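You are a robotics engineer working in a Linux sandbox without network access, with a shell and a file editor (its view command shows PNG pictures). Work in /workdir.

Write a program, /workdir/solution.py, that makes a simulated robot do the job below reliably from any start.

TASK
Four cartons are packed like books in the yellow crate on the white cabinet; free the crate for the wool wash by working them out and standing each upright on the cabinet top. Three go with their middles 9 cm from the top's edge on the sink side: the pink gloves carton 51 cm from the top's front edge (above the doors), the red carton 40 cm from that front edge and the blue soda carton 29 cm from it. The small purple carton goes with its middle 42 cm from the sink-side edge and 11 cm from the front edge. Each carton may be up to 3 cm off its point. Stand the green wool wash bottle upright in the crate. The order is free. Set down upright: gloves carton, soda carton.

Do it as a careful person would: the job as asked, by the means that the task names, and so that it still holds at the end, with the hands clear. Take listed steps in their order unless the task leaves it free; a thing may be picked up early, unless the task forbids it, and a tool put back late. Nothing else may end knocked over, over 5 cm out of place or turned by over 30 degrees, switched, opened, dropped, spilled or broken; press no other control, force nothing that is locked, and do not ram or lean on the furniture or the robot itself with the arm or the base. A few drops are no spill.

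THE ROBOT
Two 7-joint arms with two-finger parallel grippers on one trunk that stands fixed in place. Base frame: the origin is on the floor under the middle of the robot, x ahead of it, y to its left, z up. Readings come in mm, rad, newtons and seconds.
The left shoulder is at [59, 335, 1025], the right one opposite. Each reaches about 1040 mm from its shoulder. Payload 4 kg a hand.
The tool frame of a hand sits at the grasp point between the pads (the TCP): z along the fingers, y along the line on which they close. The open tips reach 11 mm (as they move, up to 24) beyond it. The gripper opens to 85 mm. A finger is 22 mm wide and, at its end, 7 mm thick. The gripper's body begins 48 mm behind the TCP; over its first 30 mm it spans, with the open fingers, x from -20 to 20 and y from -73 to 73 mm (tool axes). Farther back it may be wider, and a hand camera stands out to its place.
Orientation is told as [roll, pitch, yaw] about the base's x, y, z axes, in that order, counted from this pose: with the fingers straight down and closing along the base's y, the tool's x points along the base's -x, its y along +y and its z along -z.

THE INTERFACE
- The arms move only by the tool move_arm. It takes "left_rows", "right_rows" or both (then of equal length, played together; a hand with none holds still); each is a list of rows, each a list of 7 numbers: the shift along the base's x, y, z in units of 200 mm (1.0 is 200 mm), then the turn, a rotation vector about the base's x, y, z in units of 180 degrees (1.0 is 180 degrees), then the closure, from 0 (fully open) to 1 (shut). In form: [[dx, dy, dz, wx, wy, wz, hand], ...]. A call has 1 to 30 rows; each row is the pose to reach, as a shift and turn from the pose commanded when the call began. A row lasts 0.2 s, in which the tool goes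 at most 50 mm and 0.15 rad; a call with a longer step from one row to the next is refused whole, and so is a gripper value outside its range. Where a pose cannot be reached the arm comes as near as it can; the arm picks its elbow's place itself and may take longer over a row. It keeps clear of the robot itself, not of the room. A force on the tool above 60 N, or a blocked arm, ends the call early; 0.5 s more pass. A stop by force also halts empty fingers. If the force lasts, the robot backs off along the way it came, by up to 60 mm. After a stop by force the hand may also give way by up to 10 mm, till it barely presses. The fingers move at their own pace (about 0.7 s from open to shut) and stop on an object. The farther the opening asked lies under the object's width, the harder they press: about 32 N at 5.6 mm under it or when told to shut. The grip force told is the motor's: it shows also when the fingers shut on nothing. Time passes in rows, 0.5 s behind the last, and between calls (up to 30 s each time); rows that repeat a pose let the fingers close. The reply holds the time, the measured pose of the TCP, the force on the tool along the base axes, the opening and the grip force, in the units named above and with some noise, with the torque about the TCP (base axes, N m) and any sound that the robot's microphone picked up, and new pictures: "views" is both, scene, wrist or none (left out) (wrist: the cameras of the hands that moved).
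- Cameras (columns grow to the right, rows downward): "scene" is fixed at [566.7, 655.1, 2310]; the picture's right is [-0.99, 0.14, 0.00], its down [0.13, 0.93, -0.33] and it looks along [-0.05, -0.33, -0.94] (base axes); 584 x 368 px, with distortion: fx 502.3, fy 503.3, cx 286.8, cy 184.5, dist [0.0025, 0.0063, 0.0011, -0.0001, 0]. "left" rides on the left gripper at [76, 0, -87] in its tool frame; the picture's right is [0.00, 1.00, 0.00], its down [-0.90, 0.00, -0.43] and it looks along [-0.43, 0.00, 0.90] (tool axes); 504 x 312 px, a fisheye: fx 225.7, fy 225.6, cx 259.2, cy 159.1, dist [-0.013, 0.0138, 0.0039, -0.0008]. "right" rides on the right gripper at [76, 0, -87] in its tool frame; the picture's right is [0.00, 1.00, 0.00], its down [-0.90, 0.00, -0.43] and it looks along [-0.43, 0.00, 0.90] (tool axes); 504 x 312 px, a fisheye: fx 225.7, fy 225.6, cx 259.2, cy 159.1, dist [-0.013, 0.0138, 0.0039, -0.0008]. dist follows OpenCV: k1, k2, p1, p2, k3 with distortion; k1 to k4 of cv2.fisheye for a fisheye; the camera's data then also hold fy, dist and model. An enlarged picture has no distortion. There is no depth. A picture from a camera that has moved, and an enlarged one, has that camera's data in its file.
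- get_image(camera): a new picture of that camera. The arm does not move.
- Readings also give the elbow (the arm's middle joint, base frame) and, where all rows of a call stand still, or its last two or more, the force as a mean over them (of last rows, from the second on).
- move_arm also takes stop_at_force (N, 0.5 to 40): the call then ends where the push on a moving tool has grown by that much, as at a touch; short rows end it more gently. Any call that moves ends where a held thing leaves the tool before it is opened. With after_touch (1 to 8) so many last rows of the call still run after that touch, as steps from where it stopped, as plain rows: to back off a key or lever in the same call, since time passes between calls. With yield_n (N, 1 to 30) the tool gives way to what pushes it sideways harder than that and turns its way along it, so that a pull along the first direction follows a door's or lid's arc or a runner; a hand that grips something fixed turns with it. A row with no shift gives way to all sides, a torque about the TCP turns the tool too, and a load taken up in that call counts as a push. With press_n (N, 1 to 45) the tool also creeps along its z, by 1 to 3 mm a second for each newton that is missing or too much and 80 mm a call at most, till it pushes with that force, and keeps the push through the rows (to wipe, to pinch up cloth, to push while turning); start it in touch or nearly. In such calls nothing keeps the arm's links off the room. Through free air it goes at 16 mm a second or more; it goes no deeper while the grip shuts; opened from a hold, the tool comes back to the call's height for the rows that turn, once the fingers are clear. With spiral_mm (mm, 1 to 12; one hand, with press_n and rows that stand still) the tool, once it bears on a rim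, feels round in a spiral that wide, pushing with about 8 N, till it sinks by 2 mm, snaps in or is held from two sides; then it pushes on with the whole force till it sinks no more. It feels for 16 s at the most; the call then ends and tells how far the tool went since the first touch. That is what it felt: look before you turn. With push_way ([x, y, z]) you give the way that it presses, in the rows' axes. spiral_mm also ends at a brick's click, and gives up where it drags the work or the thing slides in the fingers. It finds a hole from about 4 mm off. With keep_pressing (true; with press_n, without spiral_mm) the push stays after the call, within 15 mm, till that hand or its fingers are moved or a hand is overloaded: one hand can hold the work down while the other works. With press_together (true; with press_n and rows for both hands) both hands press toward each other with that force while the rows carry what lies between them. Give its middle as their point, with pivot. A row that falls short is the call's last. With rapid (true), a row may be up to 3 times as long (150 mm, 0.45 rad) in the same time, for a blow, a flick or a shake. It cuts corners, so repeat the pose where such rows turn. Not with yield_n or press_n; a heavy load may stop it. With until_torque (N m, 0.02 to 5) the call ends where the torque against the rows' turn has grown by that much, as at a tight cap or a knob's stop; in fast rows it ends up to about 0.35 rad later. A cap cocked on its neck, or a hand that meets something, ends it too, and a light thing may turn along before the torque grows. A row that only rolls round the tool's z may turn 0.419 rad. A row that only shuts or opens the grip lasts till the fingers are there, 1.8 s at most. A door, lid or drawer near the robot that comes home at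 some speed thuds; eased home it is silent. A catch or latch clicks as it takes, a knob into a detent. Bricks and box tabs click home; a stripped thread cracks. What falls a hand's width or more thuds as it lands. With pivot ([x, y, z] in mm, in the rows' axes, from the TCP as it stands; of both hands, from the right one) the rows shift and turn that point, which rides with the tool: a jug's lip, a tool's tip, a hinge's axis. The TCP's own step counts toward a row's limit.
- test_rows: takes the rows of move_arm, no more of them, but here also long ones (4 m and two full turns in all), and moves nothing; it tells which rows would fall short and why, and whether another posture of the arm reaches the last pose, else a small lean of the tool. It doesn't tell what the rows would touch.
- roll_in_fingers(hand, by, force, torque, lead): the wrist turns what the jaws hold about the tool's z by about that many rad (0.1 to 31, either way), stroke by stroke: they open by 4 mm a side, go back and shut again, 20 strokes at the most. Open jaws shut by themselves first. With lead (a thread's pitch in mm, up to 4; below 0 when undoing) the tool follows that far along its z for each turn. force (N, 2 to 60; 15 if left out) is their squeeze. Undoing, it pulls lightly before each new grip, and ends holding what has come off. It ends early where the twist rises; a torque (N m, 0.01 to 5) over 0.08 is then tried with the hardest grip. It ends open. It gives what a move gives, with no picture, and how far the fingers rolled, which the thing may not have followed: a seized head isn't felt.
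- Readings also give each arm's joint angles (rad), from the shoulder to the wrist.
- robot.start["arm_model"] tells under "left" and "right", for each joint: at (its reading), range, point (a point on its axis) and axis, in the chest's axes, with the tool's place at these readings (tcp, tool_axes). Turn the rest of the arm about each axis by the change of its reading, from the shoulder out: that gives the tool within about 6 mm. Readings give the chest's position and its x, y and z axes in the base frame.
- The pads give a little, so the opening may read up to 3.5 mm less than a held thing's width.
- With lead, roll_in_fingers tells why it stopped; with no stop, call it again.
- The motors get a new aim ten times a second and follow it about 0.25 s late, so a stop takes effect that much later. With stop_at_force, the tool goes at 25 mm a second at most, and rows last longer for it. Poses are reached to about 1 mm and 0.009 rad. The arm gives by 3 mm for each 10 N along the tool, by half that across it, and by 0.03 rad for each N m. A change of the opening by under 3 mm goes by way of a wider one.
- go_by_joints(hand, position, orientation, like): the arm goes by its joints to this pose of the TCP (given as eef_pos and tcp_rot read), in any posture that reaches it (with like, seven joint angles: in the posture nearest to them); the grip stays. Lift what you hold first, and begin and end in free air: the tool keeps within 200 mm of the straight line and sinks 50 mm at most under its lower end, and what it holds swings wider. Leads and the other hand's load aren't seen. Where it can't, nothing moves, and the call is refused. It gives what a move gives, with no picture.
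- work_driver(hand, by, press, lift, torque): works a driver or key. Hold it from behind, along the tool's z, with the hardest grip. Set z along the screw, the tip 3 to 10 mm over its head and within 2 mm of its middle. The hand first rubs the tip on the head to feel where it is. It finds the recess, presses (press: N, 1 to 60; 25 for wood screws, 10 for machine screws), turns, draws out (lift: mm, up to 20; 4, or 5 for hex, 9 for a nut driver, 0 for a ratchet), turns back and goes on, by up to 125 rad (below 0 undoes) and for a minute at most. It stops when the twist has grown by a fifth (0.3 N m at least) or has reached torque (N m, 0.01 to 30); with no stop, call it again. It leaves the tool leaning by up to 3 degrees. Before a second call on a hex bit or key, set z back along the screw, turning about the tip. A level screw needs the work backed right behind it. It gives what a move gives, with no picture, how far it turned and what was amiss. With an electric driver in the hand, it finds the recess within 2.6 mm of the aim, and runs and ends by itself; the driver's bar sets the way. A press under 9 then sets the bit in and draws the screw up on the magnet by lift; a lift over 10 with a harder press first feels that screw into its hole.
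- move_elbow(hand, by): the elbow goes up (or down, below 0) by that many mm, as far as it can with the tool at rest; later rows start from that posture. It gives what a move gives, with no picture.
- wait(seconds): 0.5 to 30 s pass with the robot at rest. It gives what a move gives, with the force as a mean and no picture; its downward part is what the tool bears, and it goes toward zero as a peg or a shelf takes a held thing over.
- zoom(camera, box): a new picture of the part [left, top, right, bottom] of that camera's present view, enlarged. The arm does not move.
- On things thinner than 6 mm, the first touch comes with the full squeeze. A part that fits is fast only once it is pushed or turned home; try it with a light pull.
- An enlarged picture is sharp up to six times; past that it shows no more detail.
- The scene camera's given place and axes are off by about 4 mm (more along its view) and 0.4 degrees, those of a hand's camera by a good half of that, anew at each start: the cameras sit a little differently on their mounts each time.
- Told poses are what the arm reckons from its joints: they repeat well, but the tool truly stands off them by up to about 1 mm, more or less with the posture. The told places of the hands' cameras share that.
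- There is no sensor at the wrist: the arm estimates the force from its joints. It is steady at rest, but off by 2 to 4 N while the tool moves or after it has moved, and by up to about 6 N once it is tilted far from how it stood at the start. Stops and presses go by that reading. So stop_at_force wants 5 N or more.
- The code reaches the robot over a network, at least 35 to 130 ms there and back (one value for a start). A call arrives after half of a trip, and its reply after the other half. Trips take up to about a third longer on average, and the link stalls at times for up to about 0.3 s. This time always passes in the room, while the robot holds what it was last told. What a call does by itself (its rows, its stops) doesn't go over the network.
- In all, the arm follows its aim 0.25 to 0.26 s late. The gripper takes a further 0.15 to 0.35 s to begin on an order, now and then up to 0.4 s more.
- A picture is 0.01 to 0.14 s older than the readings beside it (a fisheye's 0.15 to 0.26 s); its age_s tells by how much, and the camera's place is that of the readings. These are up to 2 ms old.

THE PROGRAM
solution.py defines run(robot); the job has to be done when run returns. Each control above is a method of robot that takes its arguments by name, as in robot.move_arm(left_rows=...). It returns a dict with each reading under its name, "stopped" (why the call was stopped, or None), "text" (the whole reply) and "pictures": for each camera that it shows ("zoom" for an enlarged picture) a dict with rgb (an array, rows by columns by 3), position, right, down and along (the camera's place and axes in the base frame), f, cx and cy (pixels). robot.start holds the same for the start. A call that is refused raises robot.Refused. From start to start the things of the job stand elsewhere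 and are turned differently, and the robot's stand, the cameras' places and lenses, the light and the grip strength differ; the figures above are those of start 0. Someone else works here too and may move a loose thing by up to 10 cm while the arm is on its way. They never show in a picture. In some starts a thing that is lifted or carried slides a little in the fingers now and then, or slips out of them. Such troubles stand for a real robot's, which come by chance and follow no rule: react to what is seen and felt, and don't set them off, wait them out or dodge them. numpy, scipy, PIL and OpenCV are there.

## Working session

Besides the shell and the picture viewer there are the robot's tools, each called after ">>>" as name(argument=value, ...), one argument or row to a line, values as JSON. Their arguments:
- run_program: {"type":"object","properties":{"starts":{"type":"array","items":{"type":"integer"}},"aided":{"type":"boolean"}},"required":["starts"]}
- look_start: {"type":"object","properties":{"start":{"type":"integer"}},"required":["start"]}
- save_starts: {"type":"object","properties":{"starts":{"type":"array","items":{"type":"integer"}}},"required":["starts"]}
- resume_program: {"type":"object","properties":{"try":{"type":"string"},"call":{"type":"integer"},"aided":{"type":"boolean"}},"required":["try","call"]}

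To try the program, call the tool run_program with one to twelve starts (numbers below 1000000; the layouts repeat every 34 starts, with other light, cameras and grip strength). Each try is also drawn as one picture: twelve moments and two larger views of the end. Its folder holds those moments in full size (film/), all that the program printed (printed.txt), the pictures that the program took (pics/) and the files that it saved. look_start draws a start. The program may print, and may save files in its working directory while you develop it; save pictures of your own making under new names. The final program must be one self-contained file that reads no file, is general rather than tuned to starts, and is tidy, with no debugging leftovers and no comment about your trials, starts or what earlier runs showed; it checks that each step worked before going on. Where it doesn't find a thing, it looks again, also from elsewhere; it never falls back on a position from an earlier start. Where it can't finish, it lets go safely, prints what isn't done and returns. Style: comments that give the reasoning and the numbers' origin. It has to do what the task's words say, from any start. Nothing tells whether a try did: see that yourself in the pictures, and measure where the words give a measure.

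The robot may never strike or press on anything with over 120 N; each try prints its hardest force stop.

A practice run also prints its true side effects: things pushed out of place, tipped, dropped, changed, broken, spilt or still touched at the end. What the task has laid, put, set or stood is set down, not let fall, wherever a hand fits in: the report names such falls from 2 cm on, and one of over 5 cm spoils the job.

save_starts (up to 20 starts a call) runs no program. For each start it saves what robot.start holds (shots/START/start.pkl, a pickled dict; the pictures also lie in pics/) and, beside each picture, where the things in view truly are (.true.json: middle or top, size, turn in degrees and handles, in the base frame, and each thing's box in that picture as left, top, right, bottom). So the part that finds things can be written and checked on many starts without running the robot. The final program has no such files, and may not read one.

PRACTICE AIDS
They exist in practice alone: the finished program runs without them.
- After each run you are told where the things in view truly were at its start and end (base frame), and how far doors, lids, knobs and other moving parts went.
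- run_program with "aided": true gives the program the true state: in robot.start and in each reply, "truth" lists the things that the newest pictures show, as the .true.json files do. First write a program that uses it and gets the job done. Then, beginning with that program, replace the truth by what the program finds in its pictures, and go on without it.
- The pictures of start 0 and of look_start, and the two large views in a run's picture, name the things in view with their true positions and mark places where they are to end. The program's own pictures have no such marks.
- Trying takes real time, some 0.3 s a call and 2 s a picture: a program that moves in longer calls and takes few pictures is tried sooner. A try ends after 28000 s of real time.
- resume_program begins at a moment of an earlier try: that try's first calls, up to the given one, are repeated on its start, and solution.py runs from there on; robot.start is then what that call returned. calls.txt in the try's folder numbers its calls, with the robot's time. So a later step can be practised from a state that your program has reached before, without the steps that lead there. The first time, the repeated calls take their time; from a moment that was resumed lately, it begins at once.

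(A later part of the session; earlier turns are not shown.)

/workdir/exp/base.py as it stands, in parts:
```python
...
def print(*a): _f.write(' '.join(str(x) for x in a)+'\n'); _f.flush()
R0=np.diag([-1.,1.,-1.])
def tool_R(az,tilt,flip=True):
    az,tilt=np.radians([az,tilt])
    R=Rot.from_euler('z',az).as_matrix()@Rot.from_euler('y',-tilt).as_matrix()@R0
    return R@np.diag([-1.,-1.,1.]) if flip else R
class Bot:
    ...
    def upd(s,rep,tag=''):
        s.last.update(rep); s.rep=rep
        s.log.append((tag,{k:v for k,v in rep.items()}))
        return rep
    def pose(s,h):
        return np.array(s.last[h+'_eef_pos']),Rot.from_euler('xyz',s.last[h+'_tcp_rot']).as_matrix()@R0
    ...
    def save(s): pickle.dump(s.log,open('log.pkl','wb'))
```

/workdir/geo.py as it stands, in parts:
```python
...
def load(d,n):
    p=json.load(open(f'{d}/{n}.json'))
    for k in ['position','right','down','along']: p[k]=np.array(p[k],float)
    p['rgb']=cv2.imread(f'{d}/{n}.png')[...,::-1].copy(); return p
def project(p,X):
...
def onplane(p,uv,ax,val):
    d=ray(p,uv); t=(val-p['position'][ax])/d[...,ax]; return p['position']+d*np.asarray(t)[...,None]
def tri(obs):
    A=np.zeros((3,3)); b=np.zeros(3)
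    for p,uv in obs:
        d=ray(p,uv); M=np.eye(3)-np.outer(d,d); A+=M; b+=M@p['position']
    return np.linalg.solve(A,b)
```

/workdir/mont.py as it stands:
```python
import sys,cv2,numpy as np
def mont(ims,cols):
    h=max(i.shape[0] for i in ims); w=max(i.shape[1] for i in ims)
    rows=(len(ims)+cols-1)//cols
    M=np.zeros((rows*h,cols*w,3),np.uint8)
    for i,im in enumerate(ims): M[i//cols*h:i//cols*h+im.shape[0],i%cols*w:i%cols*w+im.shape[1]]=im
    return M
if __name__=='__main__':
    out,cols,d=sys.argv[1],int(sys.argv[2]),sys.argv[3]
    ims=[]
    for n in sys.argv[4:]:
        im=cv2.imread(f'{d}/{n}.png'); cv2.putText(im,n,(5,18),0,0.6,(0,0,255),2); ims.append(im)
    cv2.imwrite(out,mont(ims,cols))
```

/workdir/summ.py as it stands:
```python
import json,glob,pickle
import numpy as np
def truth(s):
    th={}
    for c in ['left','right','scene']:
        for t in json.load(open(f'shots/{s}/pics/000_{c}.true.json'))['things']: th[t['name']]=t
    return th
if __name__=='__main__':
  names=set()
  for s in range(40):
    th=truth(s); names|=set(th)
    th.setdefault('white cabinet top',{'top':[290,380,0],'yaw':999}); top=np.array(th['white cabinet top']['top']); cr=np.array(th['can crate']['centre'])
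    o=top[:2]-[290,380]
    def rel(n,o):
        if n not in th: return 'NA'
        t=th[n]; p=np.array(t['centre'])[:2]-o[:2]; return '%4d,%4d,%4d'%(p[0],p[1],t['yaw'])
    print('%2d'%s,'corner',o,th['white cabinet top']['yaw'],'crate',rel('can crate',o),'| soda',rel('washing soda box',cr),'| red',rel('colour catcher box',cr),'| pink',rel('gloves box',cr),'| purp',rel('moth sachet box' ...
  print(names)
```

View /workdir/v/a.png

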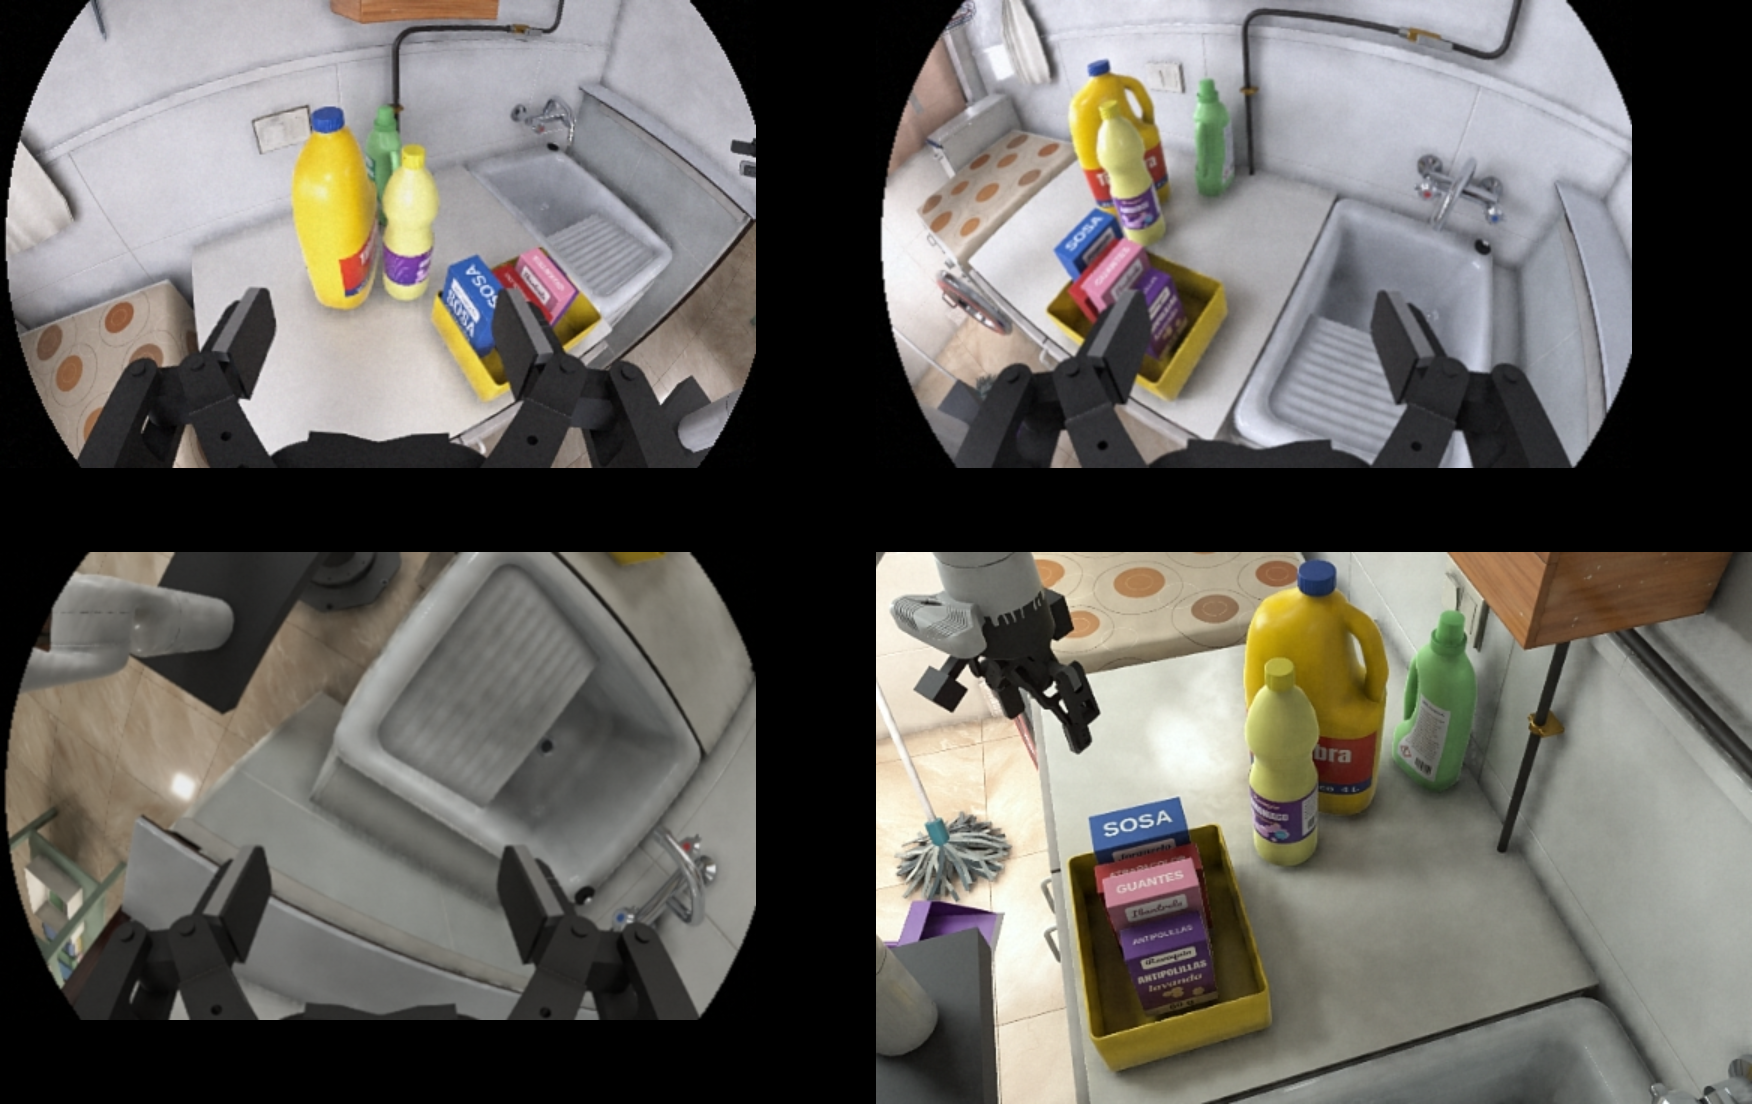

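```bash
cd /workdir && python3 - <<'E'
from geo import *
a=load('runs/007_start112/pics','005_left'); b=load('runs/007_start112/pics','005_right')
P=tri([(a,(583/1.5,84/1.5)),(b,((1557-876)/1.5,182/1.5))]); print(P-[420,-200,0])
c=load('runs/007_start100/pics','004_right')
print(onplane(c,(137/1.5,(818-552)/1.5),2,P[2])-[320,50,0], onplane(c,(126/1.5,(912-552)/1.5),2,P[2])-[320,50,0], onplane(c,(490/1.5,(1000-552)/1.5),2,P[2])-[320,50,0])
print(onplane(a,(752/1.5,218/1.5),2,P[2])-[420,-200,0])
E
cat > exp/e4.py <<'E'
def run(robot):
    b=Bot(robot)
    try: main(robot,b)
    except AssertionError as e: print('ABORT',e)
    b.save()
def both(b,goals,tag,astep=0.13,**kw):
    seg={}
    for h,(p,R) in goals.items():
        p0,Rc=b.pose(h); rv=R if np.ndim(R)==1 else Rot.from_matrix(R@Rc.T).as_rotvec(); seg[h]=(np.array(p)-p0,rv)
    n=int(max(max(np.ceil(np.linalg.norm(d)/40),np.ceil(np.linalg.norm(rv)/astep)) for d,rv in seg.values()))
    n=max(n,1)
    rows={h+'_rows':[[float(x) for x in (*(d*min(k,n)/n/200),*(rv*min(k,n)/n/np.pi),b.hand[h])] for k in range(1,n+3)] for h,(d,rv) in seg.items()}
    r=b.upd(b.r.move_arm(**rows,**kw),tag)
    for h in goals: print(tag,h,r['clock'],(b.pose(h)[0]-goals[h][0]).round(),np.round(r[h+'_joint angles'],2),r[h+'_elbow'],r['stopped'])
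def main(robot,b):
    b.log.append(('start',dict(robot.start)))
    H=['left','right']
    both(b,{h:([*b.pose(h)[0][:2],1220],np.zeros(3)) for h in H},'up')
    both(b,{h:(b.pose(h)[0],np.array([0,0,-np.pi*np.sign(robot.start['arm_model'][h]['axis'][6][2]*b.last[h+'_joint angles'][6])])) for h in H},'flip',astep=0.3)
    for h,p,az,like in [('left',[400,330,1260],-20,[0,-0.3,0,1.6,-0.3,1.3,0.5]),('right',[400,-240,1260],15,[0.4,-0.3,0,1.6,0,1.3,-0.1])]:
        r=b.upd(robot.go_by_joints(hand=h,position=p,orientation=[float(x) for x in Rot.from_matrix(tool_R(az,35)@R0).as_euler('xyz')],like=like),'joints')
        print('joints',h,r['clock'],b.pose(h)[0],np.round(r[h+'_joint angles'],2),r[h+'_elbow'],r['stopped'])
    for h in H: b.upd(robot.get_image(camera=h),'down')
    both(b,{'left':([430,330,1340],tool_R(-25,68)),'right':([430,-240,1300],tool_R(25,68))},'over',views='both')
E
cat exp/base.py exp/e4.py > solution.py
```

```text
[ 601.63174722 -468.41282866 1115.55551211]
[ -82.77740778 -465.28513307 1115.55551211] [ -79.31234842 -598.12817085 1115.55551211] [ 316.17063285 -491.6076731  1115.55551211]
[ -76.67871078 -421.27337418 1115.55551211]
```

>>> run_program(
  starts=[134,117,133,135,125,108],
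  aided=true,
)

```text
start 134: the program ran to its end; ended at 13 s after 7 calls; force stops 0; side effects: none; picture: runs/008_start134/film.png
truly, at the start (base frame, mm): gloves box middle [440.0, 233.0, 964.0], turned 0.0 degrees; white cabinet top top [620.0, 450.0, 870.0], turned -90.0 degrees; colour catcher box middle [440.0, 277.0, 949.0], turned 0.0 degrees; washing soda box middle [440.0, 329.0, 959.0], turned 0.0 degrees; moth sachet box middle [440.0, 189.0, 944.0], turned 0.0 degrees; wool wash bottle middle [883.0, 462.0, 993.0], turned -73.0 degrees; ammonia bottle cap middle [632.0, 379.0, 1179.0], turned -49.0 degrees; can crate middle [440.0, 244.0, 915.0], turned -90.0 degrees; ammonia bottle middle [632.0, 379.0, 1028.0], turned -49.0 degrees; bleach jug cap middle [707.0, 478.0, 1227.0], turned -35.0 degrees; bleach jug middle [708.0, 477.0, 1053.0], turned -35.0 degrees
truly, at the end (base frame, mm): gloves box middle [440.0, 233.0, 964.0], turned 0.0 degrees; white cabinet top top [620.0, 450.0, 870.0], turned -90.0 degrees; colour catcher box middle [440.0, 277.0, 949.0], turned 0.0 degrees; washing soda box middle [440.0, 329.0, 959.0], turned 0.0 degrees; moth sachet box middle [440.0, 189.0, 944.0], turned 0.0 degrees; wool wash bottle middle [883.0, 462.0, 993.0], turned -73.0 degrees; ammonia bottle cap middle [632.0, 379.0, 1179.0], turned -49.0 degrees; bleach jug cap middle [707.0, 478.0, 1227.0], turned -35.0 degrees; ammonia bottle middle [632.0, 379.0, 1028.0], turned -49.0 degrees; striped rag middle [852.0, 284.0, 1455.0], its own corners [[849.0, 400.0, 1468.0], [853.0, 182.0, 1475.0], [861.0, 173.0, 1446.0], [884.0, 388.0, 1446.0]], 24% lying open; bleach jug middle [708.0, 477.0, 1053.0], turned -35.0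 degrees; can crate middle [440.0, 244.0, 915.0], turned -90.0 degrees

start 117: the program ran to its end; ended at 15 s after 7 calls; force stops 0; side effects: none; picture: runs/008_start117/film.png
truly, at the start (base frame, mm): gloves box middle [468.0, -141.0, 964.0], turned 0.0 degrees; white cabinet top top [670.0, 100.0, 870.0], turned -90.0 degrees; colour catcher box middle [468.0, -97.0, 949.0], turned 0.0 degrees; washing soda box middle [493.0, -37.0, 959.0], turned 0.0 degrees; moth sachet box middle [468.0, -185.0, 944.0], turned 0.0 degrees; wool wash bottle middle [933.0, 18.0, 993.0], turned 20.0 degrees; ammonia bottle cap middle [660.0, 5.0, 1179.0], turned -49.0 degrees; ammonia bottle middle [660.0, 5.0, 1028.0], turned -49.0 degrees; bleach jug middle [736.0, 103.0, 1053.0], turned -35.0 degrees; can crate middle [468.0, -130.0, 915.0], turned -90.0 degrees; bleach jug cap middle [735.0, 104.0, 1227.0], turned -35.0 degrees
truly, at the end (base frame, mm): gloves box middle [468.0, -141.0, 964.0], turned 0.0 degrees; white cabinet top top [670.0, 100.0, 870.0], turned -90.0 degrees; colour catcher box middle [468.0, -97.0, 949.0], turned 0.0 degrees; washing soda box middle [493.0, -37.0, 959.0], turned 0.0 degrees; moth sachet box middle [468.0, -185.0, 944.0], turned 0.0 degrees; wool wash bottle middle [933.0, 18.0, 993.0], turned 20.0 degrees; ammonia bottle cap middle [660.0, 5.0, 1179.0], turned -49.0 degrees; bleach jug cap middle [735.0, 104.0, 1227.0], turned -35.0 degrees; can crate middle [468.0, -130.0, 915.0], turned -90.0 degrees; ammonia bottle middle [660.0, 5.0, 1028.0], turned -49.0 degrees

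start 133: the program ran to its end; ended at 18 s after 7 calls; force stops 0; side effects: none; picture: runs/008_start133/film.png
truly, at the start (base frame, mm): gloves box middle [392.0, -91.0, 964.0], turned 0.0 degrees; colour catcher box middle [392.0, -47.0, 949.0], turned 0.0 degrees; washing soda box middle [386.0, 14.0, 959.0], turned 0.0 degrees; moth sachet box middle [392.0, -135.0, 944.0], turned 0.0 degrees; wool wash bottle middle [859.0, -16.0, 993.0], turned -107.0 degrees; ammonia bottle cap middle [584.0, 55.0, 1179.0], turned -49.0 degrees; ammonia bottle middle [584.0, 55.0, 1028.0], turned -49.0 degrees; bleach jug cap middle [659.0, 154.0, 1227.0], turned -35.0 degrees; bleach jug middle [660.0, 153.0, 1053.0], turned -35.0 degrees; can crate middle [392.0, -80.0, 915.0], turned -90.0 degrees
truly, at the end (base frame, mm): gloves box middle [392.0, -91.0, 964.0], turned 0.0 degrees; colour catcher box middle [392.0, -47.0, 949.0], turned 0.0 degrees; washing soda box middle [386.0, 14.0, 959.0], turned 0.0 degrees; moth sachet box middle [392.0, -135.0, 944.0], turned 0.0 degrees; wool wash bottle middle [859.0, -16.0, 993.0], turned -107.0 degrees; bleach jug cap middle [659.0, 154.0, 1227.0], turned -35.0 degrees; ammonia bottle cap middle [584.0, 55.0, 1179.0], turned -49.0 degrees; bleach jug middle [660.0, 153.0, 1053.0], turned -35.0 degrees; can crate middle [392.0, -80.0, 915.0], turned -90.0 degrees; ammonia bottle middle [584.0, 55.0, 1028.0], turned -49.0 degrees

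start 135: the program ran to its end; ended at 15 s after 7 calls; force stops 0; side effects: none; picture: runs/008_start135/film.png
truly, at the start (base frame, mm): gloves box middle [440.0, -152.0, 964.0], turned 0.0 degrees; white cabinet top top [620.0, 50.0, 870.0], turned -90.0 degrees; colour catcher box middle [440.0, -108.0, 949.0], turned 0.0 degrees; washing soda box middle [440.0, -56.0, 959.0], turned 0.0 degrees; moth sachet box middle [440.0, -196.0, 944.0], turned 0.0 degrees; wool wash bottle middle [896.0, 2.0, 993.0], turned 88.0 degrees; ammonia bottle cap middle [632.0, -6.0, 1179.0], turned -49.0 degrees; ammonia bottle middle [632.0, -6.0, 1028.0], turned -49.0 degrees; bleach jug middle [708.0, 92.0, 1053.0], turned -35.0 degrees; can crate middle [440.0, -141.0, 915.0], turned -90.0 degrees; wool wash bottle cap middle [896.0, 7.0, 1128.0], turned 88.0 degrees
truly, at the end (base frame, mm): gloves box middle [440.0, -152.0, 964.0], turned 0.0 degrees; white cabinet top top [620.0, 50.0, 870.0], turned -90.0 degrees; colour catcher box middle [440.0, -108.0, 949.0], turned 0.0 degrees; washing soda box middle [440.0, -56.0, 959.0], turned 0.0 degrees; moth sachet box middle [440.0, -196.0, 944.0], turned 0.0 degrees; wool wash bottle middle [896.0, 2.0, 993.0], turned 88.0 degrees; ammonia bottle cap middle [632.0, -6.0, 1179.0], turned -49.0 degrees; bleach jug cap middle [707.0, 93.0, 1227.0], turned -35.0 degrees; can crate middle [440.0, -141.0, 915.0], turned -90.0 degrees; ammonia bottle middle [632.0, -6.0, 1028.0], turned -49.0 degrees

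start 125: the program ran to its end; ended at 14 s after 7 calls; force stops 0; side effects: none; picture: runs/008_start125/film.png
truly, at the start (base frame, mm): gloves box middle [396.0, -141.0, 964.0], turned 0.0 degrees; colour catcher box middle [396.0, -97.0, 949.0], turned 0.0 degrees; washing soda box middle [375.0, -31.0, 959.0], turned 0.0 degrees; moth sachet box middle [396.0, -185.0, 944.0], turned 0.0 degrees; wool wash bottle middle [871.0, -8.0, 993.0], turned -110.0 degrees; ammonia bottle cap middle [588.0, 5.0, 1179.0], turned -49.0 degrees; ammonia bottle middle [588.0, 5.0, 1028.0], turned -49.0 degrees; can crate middle [396.0, -130.0, 915.0], turned -90.0 degrees; bleach jug cap middle [663.0, 104.0, 1227.0], turned -35.0 degrees; bleach jug middle [664.0, 103.0, 1053.0], turned -35.0 degrees
truly, at the end (base frame, mm): gloves box middle [396.0, -141.0, 964.0], turned 0.0 degrees; colour catcher box middle [396.0, -97.0, 949.0], turned 0.0 degrees; washing soda box middle [375.0, -31.0, 959.0], turned 0.0 degrees; moth sachet box middle [396.0, -185.0, 944.0], turned 0.0 degrees; wool wash bottle middle [871.0, -8.0, 993.0], turned -110.0 degrees; ammonia bottle cap middle [588.0, 5.0, 1179.0], turned -49.0 degrees; bleach jug cap middle [663.0, 104.0, 1227.0], turned -35.0 degrees; ammonia bottle middle [588.0, 5.0, 1028.0], turned -49.0 degrees; can crate middle [396.0, -130.0, 915.0], turned -90.0 degrees

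start 108: the program ran to its end; ended at 17 s after 7 calls; force stops 0; side effects: none; picture: runs/008_start108/film.png
truly, at the start (base frame, mm): gloves box middle [409.0, -91.0, 964.0], turned 0.0 degrees; white cabinet top top [620.0, 150.0, 870.0], turned -90.0 degrees; colour catcher box middle [409.0, -47.0, 949.0], turned 0.0 degrees; washing soda box middle [450.0, 15.0, 959.0], turned 0.0 degrees; moth sachet box middle [409.0, -135.0, 944.0], turned 0.0 degrees; wool wash bottle middle [773.0, -79.0, 993.0], turned 2.0 degrees; ammonia bottle cap middle [601.0, 55.0, 1179.0], turned -49.0 degrees; ammonia bottle middle [601.0, 55.0, 1028.0], turned -49.0 degrees; bleach jug middle [677.0, 153.0, 1053.0], turned -35.0 degrees; bleach jug cap middle [676.0, 154.0, 1227.0], turned -35.0 degrees; can crate middle [410.0, -80.0, 915.0], turned -90.0 degrees; wool wash bottle cap middle [778.0, -79.0, 1128.0], turned 2.0 degrees
truly, at the end (base frame, mm): gloves box middle [409.0, -91.0, 964.0], turned 0.0 degrees; colour catcher box middle [409.0, -47.0, 949.0], turned 0.0 degrees; washing soda box middle [450.0, 15.0, 959.0], turned 0.0 degrees; moth sachet box middle [409.0, -135.0, 944.0], turned 0.0 degrees; wool wash bottle middle [773.0, -79.0, 993.0], turned 2.0 degrees; bleach jug cap middle [676.0, 154.0, 1227.0], turned -35.0 degrees; ammonia bottle cap middle [601.0, 55.0, 1179.0], turned -49.0 degrees; wool wash bottle cap middle [778.0, -79.0, 1128.0], turned 2.0 degrees; can crate middle [410.0, -80.0, 915.0], turned -90.0 degrees; bleach jug middle [677.0, 153.0, 1053.0], turned -35.0 degrees
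```

```bash
cd /workdir
for s in 134 133 117; do grep -v '^up' runs/008_start$s/log.txt | cut -c1-150; done; grep -h joints runs/008_start133/calls.txt | cut -c1-200
python3 - <<'E'
import pickle
log=pickle.load(open('/workdir/runs/008_start133/log.pkl','rb'))
print([r['text'][:300] for t,r in log if t=='joints'][0])
import json
print(json.load(open('/workdir/shots/1/pics/000_scene.true.json'))['things'])
E
```

```text
flip left 5.6 [ 1. -1.  0.] [ 0.24 -0.06  0.16  1.36  0.01  1.84 -0.07] [37.0, 341.0, 1444.9] None
flip right 5.6 [0. 0. 0.] [ 1.09  0.44  0.6   0.78 -0.26  1.99 -0.65] [150.1, -173.2, 1404.9] None
joints left 8.3 [ 400.1  329.9 1260.2] [-0.09 -0.3   0.15  1.58 -0.29  1.34  0.58] [-60.9, 324.9, 1428.0] None
joints right 11.2 [ 399.6 -240.5 1259.8] [ 0.36 -0.31  0.06  1.6   0.04  1.24 -0.03] [-59.2, -380.0, 1424.9] None
over left 13.3 [0. 0. 0.] [ 0.12 -0.47  0.45  1.83 -0.73  0.93  1.02] [-125.1, 358.2, 1402.0] None
over right 13.3 [0. 0. 0.] [ 0.58 -0.57  0.31  2.   -0.1   0.52  0.29] [-126.0, -458.0, 1380.1] None
flip left 5.5 [ 0. -0.  0.] [ 0.92  0.1   0.4   1.2  -0.05  1.85 -0.53] [93.1, 297.1, 1443.1] None
flip right 5.5 [-0. -0.  1.] [ 2.42 -0.08  2.15  1.25  0.07  1.84 -0.26] [91.8, -338.0, 1445.0] None
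joints left 9.5 [ 399.8  330.  1259.6] [-0.09 -0.3   0.15  1.59 -0.29  1.34  0.58] [-61.0, 324.9, 1427.9] None
joints right 15.7 [ 400.5 -240.  1259.5] [ 0.36 -0.31  0.07  1.6   0.03  1.24 -0.03] [-58.0, -379.9, 1426.1] None
over left 17.9 [0. 1. 1.] [ 0.12 -0.47  0.46  1.82 -0.73  0.93  1.02] [-124.9, 357.9, 1402.1] None
over right 17.9 [-0. -0.  1.] [ 0.57 -0.58  0.3   2.01 -0.09  0.51  0.27] [-128.0, -457.8, 1379.0] None
flip left 5.7 [-0. -1.  1.] [ 0.64  0.34  0.27  0.89 -0.1   1.92 -0.42] [176.0, 251.0, 1421.0] None
flip right 5.7 [ 0. -0. -0.] [ 1.28 -0.01  1.12  1.31  0.01  1.84 -0.16] [69.1, -332.2, 1446.0] None
joints left 9.3 [ 399.3  330.4 1259.5] [-0.09 -0.3   0.15  1.59 -0.29  1.33  0.59] [-63.1, 324.2, 1427.2] None
joints right 12.9 [ 399.9 -240.4 1259.7] [ 0.36 -0.31  0.06  1.6   0.04  1.24 -0.03] [-58.9, -379.9, 1424.9] None
over left 15.1 [ 0. -0.  1.] [ 0.11 -0.46  0.45  1.82 -0.73  0.94  1.01] [-124.1, 356.2, 1402.0] None
over right 15.1 [ 0.  0. -0.] [ 0.58 -0.57  0.31  2.01 -0.1   0.52  0.29] [-125.9, -458.9, 1378.9] None
3 9.5 s go_by_joints
4 15.7 s go_by_joints
clock: 9.5
left_eef_pos: [399.8, 330.0, 1259.6]
left_tcp_rot: [0.003, 0.607, 2.794]
left_wrist_force: [-2.0, -3.2, -0.7]
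left_torque: [0.25, -0.56, 0.44]
left_finger_gap: 85.2
left_gripper_force: 0.0
left_joint angles: [-0.091, -0.295, 0.148, 1.587, -0.291, 1.339, 0.585]
left_elbow: [-61.0, 324.9, 1
[{'name': 'gloves box', 'centre': [440.0, -26.0, 964.0], 'size': [100.0, 40.0, 180.0], 'yaw': 0.0, 'tilt': 0, 'foot_top_z': [874.0, 1054.0], 'box': [273, 97, 311, 119]}, {'name': 'white cabinet top', 'top': [620.0, 150.0, 870.0], 'size': [760.0, 580.0], 'yaw': -90.0}, {'name': 'colour catcher box', 'centre': [440.0, 18.0, 949.0], 'size': [120.0, 40.0, 150.0], 'yaw': 0.0, 'tilt': 0, 'foot_top_z': [874.0, 1024.0], 'box': [268, 116, 312, 152]}, {'name': 'washing soda box', 'centre': [409.0, 83.0, 959.0], 'size': [110.0, 55.0, 170.0], 'yaw': 0.0, 'tilt': 0, 'foot_top_z': [874.0, 1044.0], 'box': [279, 134, 323, 167]}, {'name': 'moth sachet box', 'centre': [440.0, -70.0, 944.0], 'size': [90.0, 40.0, 140.0], 'yaw': 0.0, 'tilt': 0, 'foot_top_z': [874.0, 1014.0], 'box': [277, 90, 309, 98]}, {'name': 'wool wash bottle', 'centre': [811.0, -33.0, 993.0], 'size': [119.0, 70.0, 246.0], 'yaw': 144.0, 'tilt': 0, 'foot_top_z': [870.0, 1116.0], 'box': [137, 79, 188, 139]}, {'name': 'ammonia bottle cap', 'centre': [632.0, 120.0, 1179.0], 'size': [34.0, 33.0, 23.0], 'yaw': -49.0, 'tilt': 0, 'foot_top_z': [1168.0, 1191.0], 'box': [195, 119, 211, 136]}, {'name': 'can crate', 'centre': [440.0, -15.0, 915.0], 'size': [260.0, 200.0, 90.0], 'yaw': -90.0, 'tilt': 0, 'foot_top_z': [870.0, 960.0], 'box': [252, 83, 325, 179]}, {'name': 'ammonia bottle', 'centre': [632.0, 120.0, 1028.0], 'size': [89.0, 87.0, 317.0], 'yaw': -49.0, 'tilt': 0, 'foot_top_z': [870.0, 1187.0], 'box': [191, 123, 238, 188]}, {'name': 'bleach jug cap', 'centre': [707.0, 219.0, 1227.0], 'size': [46.0, 45.0, 21.0], 'yaw': -35.0, 'tilt': 0, 'foot_top_z':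 [1217.0, 1238.0], 'box': [143, 146, 168, 170]}, {'name': 'wool wash bottle cap', 'centre': [808.0, -30.0, 1128.0], 'size': [49.0, 48.0, 46.0], 'yaw': 144.0, 'tilt': 0, 'foot_top_z': [1105.0, 1151.0], 'box': [136, 67, 157, 91]}, {'name': 'bleach jug', 'centre': [708.0, 218.0, 1053.0], 'size': [189.0, 117.0, 362.0], 'yaw': -35.0, 'tilt': 0, 'foot_top_z': [872.0, 1234.0], 'box': [137, 145, 223, 233]}]
```

```bash
cd /workdir && cat > data.py <<'E'
"""Offline data: every saved picture with the truth that goes with it."""
import pickle,glob,json,numpy as np
N={'pink':'gloves box','red':'colour catcher box','blue':'washing soda box','purple':'moth sachet box','bottle':'wool wash bottle','crate':'can crate','ammonia':'ammonia bottle','jug':'bleach jug'}
K={v:k for k,v in N.items()}
from summ import truth
def corner(s):
    s%=34
    if s==23: return np.array([320.,-300])
    if s==31: return np.array([320.,-250])
    return np.array(truth(s)['white cabinet top']['top'][:2])-[300,400]
def layout(s): return {K[n]:t for n,t in truth(s%34).items() if n in K}
def shots():
    for s in range(40):
        st=pickle.load(open(f'shots/{s}/start.pkl','rb'))
        for c,p in st['pictures'].items(): yield dict(start=s,tag='start',cam=c,pic=p,T=layout(s),rep=st,seen=set(layout(s)))
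def run(d):
    s=int(d.split('start')[1]); T=layout(s); last={}
    for i,(tag,r) in enumerate(pickle.load(open(d+'/log.pkl','rb'))):
        seen=set(); last={**last,**r}
        for t in r.get('truth',[]) or []:
            if t['name'] in K and 'centre' in t: T={**T,K[t['name']]:t}; seen.add(K[t['name']])
        for c,p in (r.get('pictures') or {}).items(): yield dict(start=s,tag=tag,cam=c,pic=p,T=T,rep=last,seen=seen,i=i,dir=d)
def runs(pat):
    for d in sorted(glob.glob('runs/'+pat)):
        if glob.glob(d+'/log.pkl'): yield from run(d)
E
cat > an_col.py <<'E'
from data import *
from geo import project
import cv2,itertools
def wb(rgb):
    f=rgb.reshape(-1,3)[::7].astype(float); mx,mn=f.max(1),f.min(1)
    g=f[(mx>70)&(mx<250)&(mx-mn<0.22*mx)]
    w=np.median(g/g.mean(1,keepdims=True),0); return w
P={k:[] for k in list(N)+['bg']}; W=[]
for d in itertools.chain(shots(),runs('00[78]*'),(x for x in runs('006*') if 'above' in x['tag'] or x['tag'] in('away','pre'))):
    p=d['pic']; w=wb(p['rgb']); W.append(w); im=np.clip(cv2.GaussianBlur(p['rgb'],(0,0),0.7)/w/255,0,1).astype(np.float32); hsv=cv2.cvtColor(im,cv2.COLOR_RGB2HSV)
    for k,t in d['T'].items():
        if k not in d['seen'] or t['tilt']>2: continue
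        c=np.array(t['centre']); a=np.radians(t['yaw']); R=np.array([[np.cos(a),-np.sin(a),0],[np.sin(a),np.cos(a),0],[0,0,1]]); s=np.array(t['size'])
        u=np.random.uniform(-1,1,(60,3))
        if k in('pink','red','blue','purple'): u[:,2]=1; u[:,1]=np.sign(u[:,1])*0.75; u[:,0]*=0.85
        elif k=='crate': u[:,2]=0.7; u[:,0]=np.sign(u[:,0])*0.97;u[:,1]*=.8
        else: u[:,:2]*=0.25; u[:,2]=u[:,2]*0.25+0.45
        X=c+(u*s/2)@R.T
        if ((X-p['position'])@p['along']).min()<20: continue
        uv=np.round(project(p,X)).astype(int); ok=(uv>=0).all(1)&(uv[:,0]<im.shape[1])&(uv[:,1]<im.shape[0])
        P[k].append(hsv[uv[ok,1],uv[ok,0]])
    P['bg'].append(hsv.reshape(-1,3)[np.random.choice(hsv.size//3,300)])
W=np.array(W); print('wb',W.min(0),W.max(0))
ims=[]
for k,v in P.items():
    v=np.concatenate(v); v=v[v[:,2]>0.15]
    H,_,_=np.histogram2d(1-v[:,1],(v[:,0]+30)%360,bins=[50,180],range=[[0,1],[0,360]])
    im=cv2.applyColorMap((255*np.log1p(H)/np.log1p(H.max())).astype(np.uint8),cv2.COLORMAP_INFERNO); im=cv2.resize(im,None,fx=3,fy=4,interpolation=0)
    for h in range(0,360,30): x=int((h+30)%360*1.5); cv2.line(im,(x,0),(x,200),(70,70,70),1); cv2.putText(im,str(h),(x+1,197),0,0.4,(255,255,255))
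    for s in (.2,.4,.6,.8): cv2.line(im,(0,int(200*s)),(540,int(200*s)),(70,70,70),1)
    cv2.putText(im,k,(240,18),0,0.6,(255,255,255),2); ims.append(im)
from mont import mont
cv2.imwrite('v/a.png',mont(ims,3))
E
python3 an_col.py
```

```text
wb [0.91931045 0.95205479 0.9       ] [1.12012987 1.03351955 1.06271328]
```

View /workdir/v/a.png

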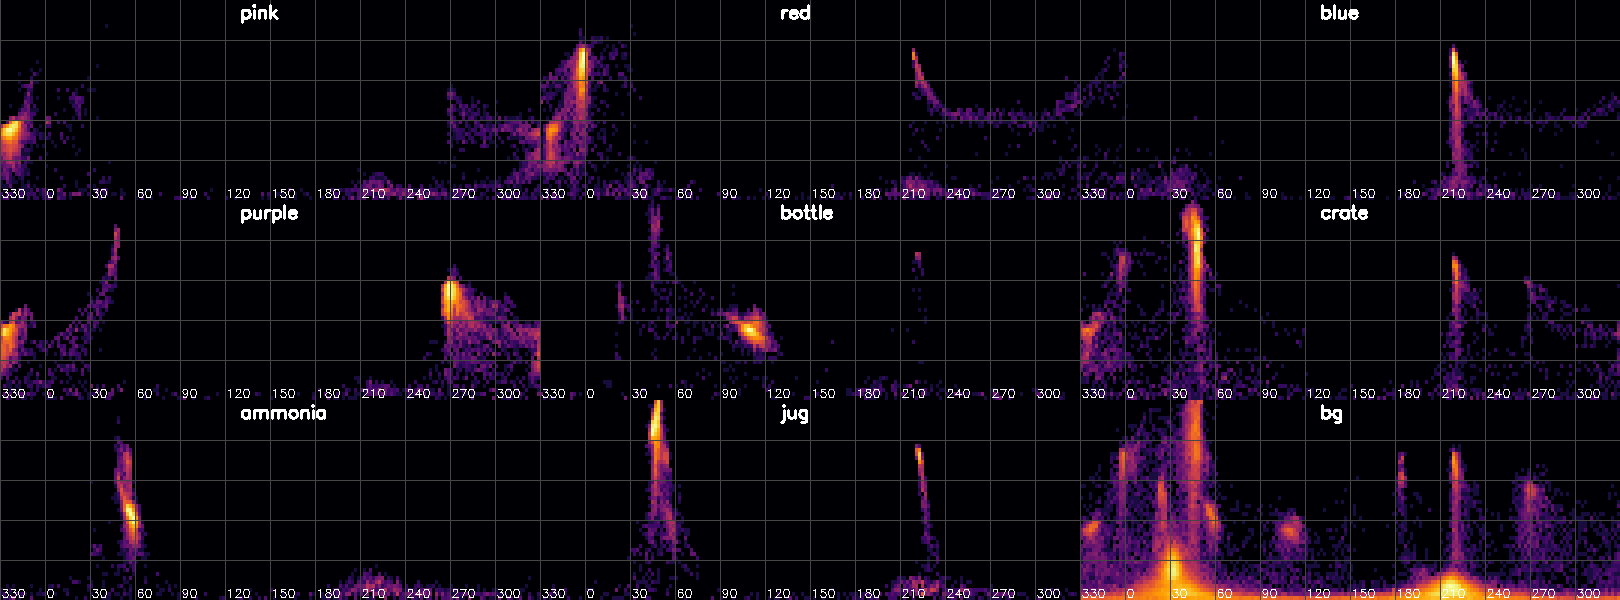

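```bash
cd /workdir && cat > an_shape.py <<'E'
from data import *
from geo import project
import cv2,itertools
def wb(rgb):
    f=rgb.reshape(-1,3)[::7].astype(float); mx,mn=f.max(1),f.min(1)
    g=f[(mx>70)&(mx<250)&(mx-mn<0.22*mx)]
    return np.median(g/g.mean(1,keepdims=True),0)
D=[d for d in itertools.chain(shots(),runs('00[78]*'),(x for x in runs('006*') if 'above' in x['tag'] or x['tag'] in('away','pre')))]
ims=[]
for k,hx,hy,H in [('bottle',80,50,300),('ammonia',60,60,340),('jug',110,80,390)]:
    xs=np.arange(-hx,hx+1,2.); ys=np.arange(-hy,hy+1,2.); zs=np.arange(0,H,2.)
    out=[]
    secs=[np.stack(np.broadcast_arrays(xs[None],0,zs[::-1,None]),-1),np.stack(np.broadcast_arrays(0,ys[None],zs[::-1,None]),-1)]+[np.stack(np.broadcast_arrays(xs[None],ys[::-1,None],z),-1) for z in (H*0.15,H*0.4,H*0.6)]
    A=[np.zeros(s.shape[:2]) for s in secs]; B=[np.zeros(s.shape[:2]) for s in secs]
    for d in D:
        t=d['T'][k]; p=d['pic']
        if k not in d['seen'] or t['tilt']>2 or t['foot_top_z'][0]>880: continue
        if 'hsv' not in d: d['hsv']=(cv2.cvtColor(np.clip(p['rgb']/wb(p['rgb'])/255,0,1).astype(np.float32),cv2.COLOR_RGB2HSV)*[.5,255,255]).astype(np.uint8)
        hsv=d['hsv'].astype(float)/[.5,255,255]; h,s,v=hsv[...,0],hsv[...,1],hsv[...,2]
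        if k=='bottle': pos=(h>80)&(h<150)&(s>0.17)
        elif k=='ammonia': pos=((h>51)&(h<70)&(s>0.22)&(s<0.75))|((h>255)&(h<300)&(s>.3))
        else: pos=((h>38)&(h<52)&(s>0.55))|((h>350)&(s>.5))|((h<8)&(s>.5))|((h>205)&(h<235)&(s>.4))
        pos&=v>0.15; pm=pos.astype(np.uint8); cs,_=cv2.findContours(pm,cv2.RETR_EXTERNAL,cv2.CHAIN_APPROX_SIMPLE); cv2.drawContours(pm,cs,-1,1,-1); pos=pm>0
        neg=~pos&(s<0.3)&(v>0.25)
        a=np.radians(t['yaw']); R=np.array([[np.cos(a),-np.sin(a),0],[np.sin(a),np.cos(a),0],[0,0,1]]); c=np.array([*t['centre'][:2],870.])
        if k=='bottle': c+=5*R[:,0]
        if (c+[0,0,H/2]-p['position'])@p['along']<100: continue
        cc=project(p,c+[0,0,H*.8]).round().astype(int)
        if not(0<=cc[0]<h.shape[1] and 0<=cc[1]<h.shape[0] and pos[cc[1],cc[0]]): continue
        w=p['f']/np.linalg.norm(c-p['position'])*(1 if d['cam']!='scene' else .3)
        for i,S in enumerate(secs):
            uv=project(p,S@R.T+c).astype(np.float32)
            A[i]+=w*cv2.remap(pos.astype(np.float32),uv[...,0],uv[...,1],1); B[i]+=w*cv2.remap(neg.astype(np.float32),uv[...,0],uv[...,1],1)
    for i in range(len(secs)):
        f=A[i]/(A[i]+B[i]+1e-6); im=cv2.resize(cv2.applyColorMap((255*f**2).astype(np.uint8),cv2.COLORMAP_VIRIDIS),None,fx=3,fy=3,interpolation=0)
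        hh=hy if i==1 else hx
        for x in range(-100,101,20): cv2.line(im,(int((x+hh)*1.5),0),(int((x+hh)*1.5),im.shape[0]),(120,120,120) if x else (0,0,255),1)
        if i<2:
            for z in range(0,H,20): y=int((zs[-1]-z)*1.5); cv2.line(im,(0,y),(im.shape[1],y),(120,120,120),1); cv2.putText(im,str(z),(0,y),0,.35,(255,255,255))
        else:
            for y in range(-80,81,20): cv2.line(im,(0,int((y+hy)*1.5)),(im.shape[1],int((y+hy)*1.5)),(120,120,120),1)
        out.append(im)
    col=np.vstack(out[2:]); Hh=760
    ims+= [np.pad(i,((0,Hh-i.shape[0]),(0,4),(0,0))) for i in (out[0],out[1],col)]
cv2.imwrite('v/a.png',np.hstack([i for j,i in enumerate(ims) if j not in (4,5)]))
E
python3 an_shape.py
```

```text
(no output)
```

View /workdir/v/a.png

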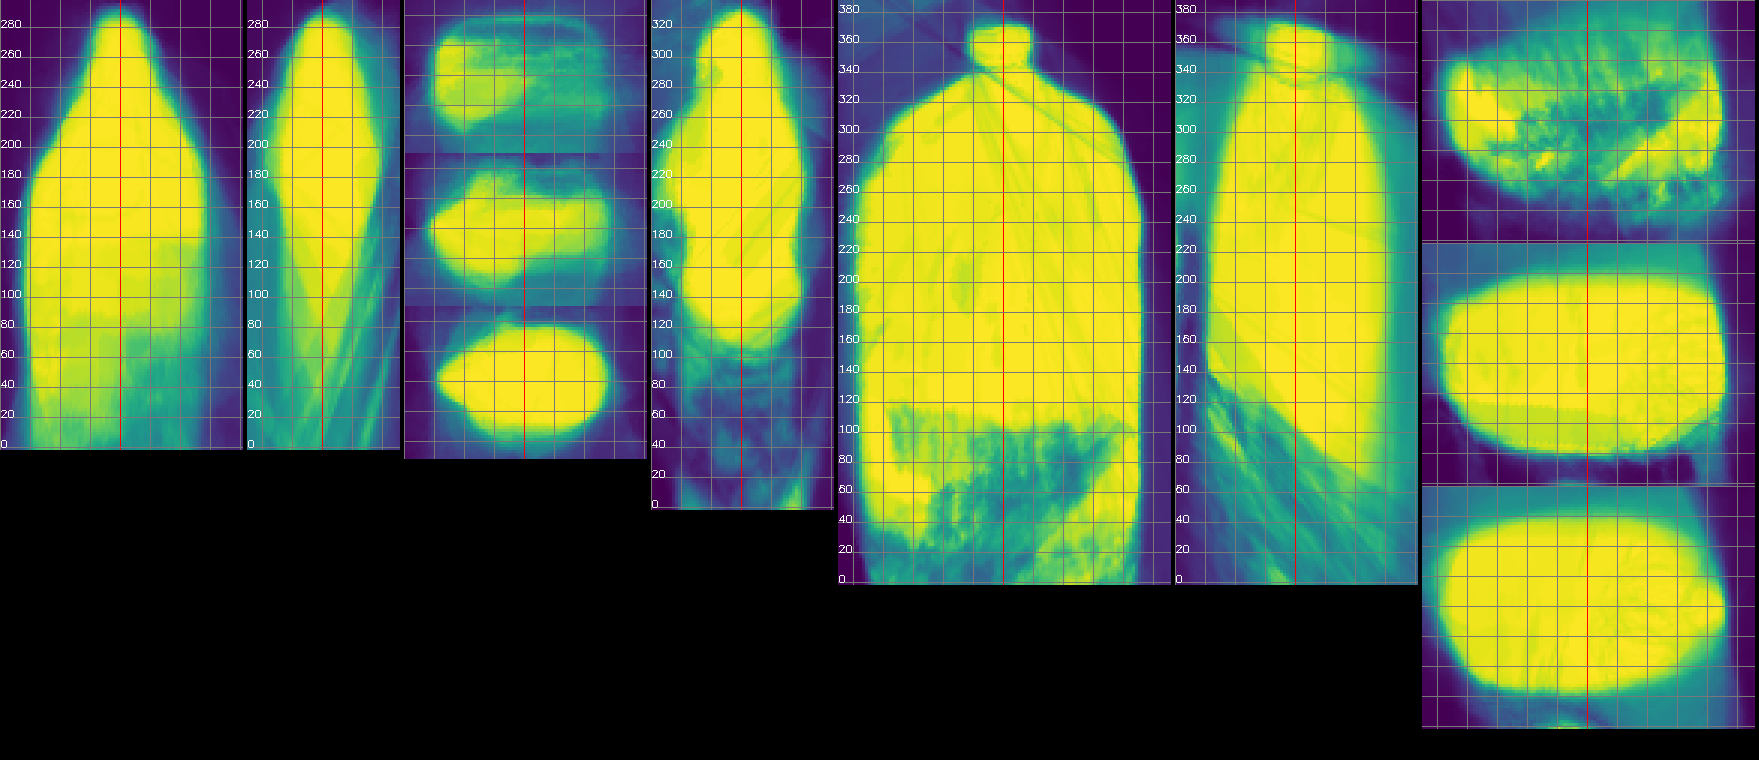

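```bash
cd /workdir && cat > an_bird.py <<'E'
from data import *
from geo import project
import cv2
from mont import mont
ims=[]
for r in ['008_start134','008_start133','007_start112']:
  for d in run('runs/'+r):
    p=d['pic']; o=corner(d['start'])
    if d['tag'] not in('start','down','over') or (d['cam']!='right' and (d['tag'],d['cam']) not in [('down','left'),('over','scene')]): continue
    u,v=np.meshgrid(np.arange(680,-120,-2.4),np.arange(880,-120,-2.9),indexing='ij')
    X=np.stack([u+o[0],v+o[1],0*u+870],-1); uv=project(p,X).astype(np.float32)
    im=cv2.remap(p['rgb'][...,::-1].copy(),uv[...,0],uv[...,1],1)
    for a,b in [(0,0),(600,0),(0,800),(600,800),(300,0),(0,400)]: cv2.circle(im,(int((880-b)/2.9),int((680-a)/2.4)),3,(0,0,255),1)
    cv2.putText(im,f"{d['start']} {d['tag']} {d['cam']}",(3,14),0,.5,(0,0,255)); ims.append(im)
cv2.imwrite('v/a.png',mont(ims,5))
E
python3 an_bird.py
```

```text
(no output)
```

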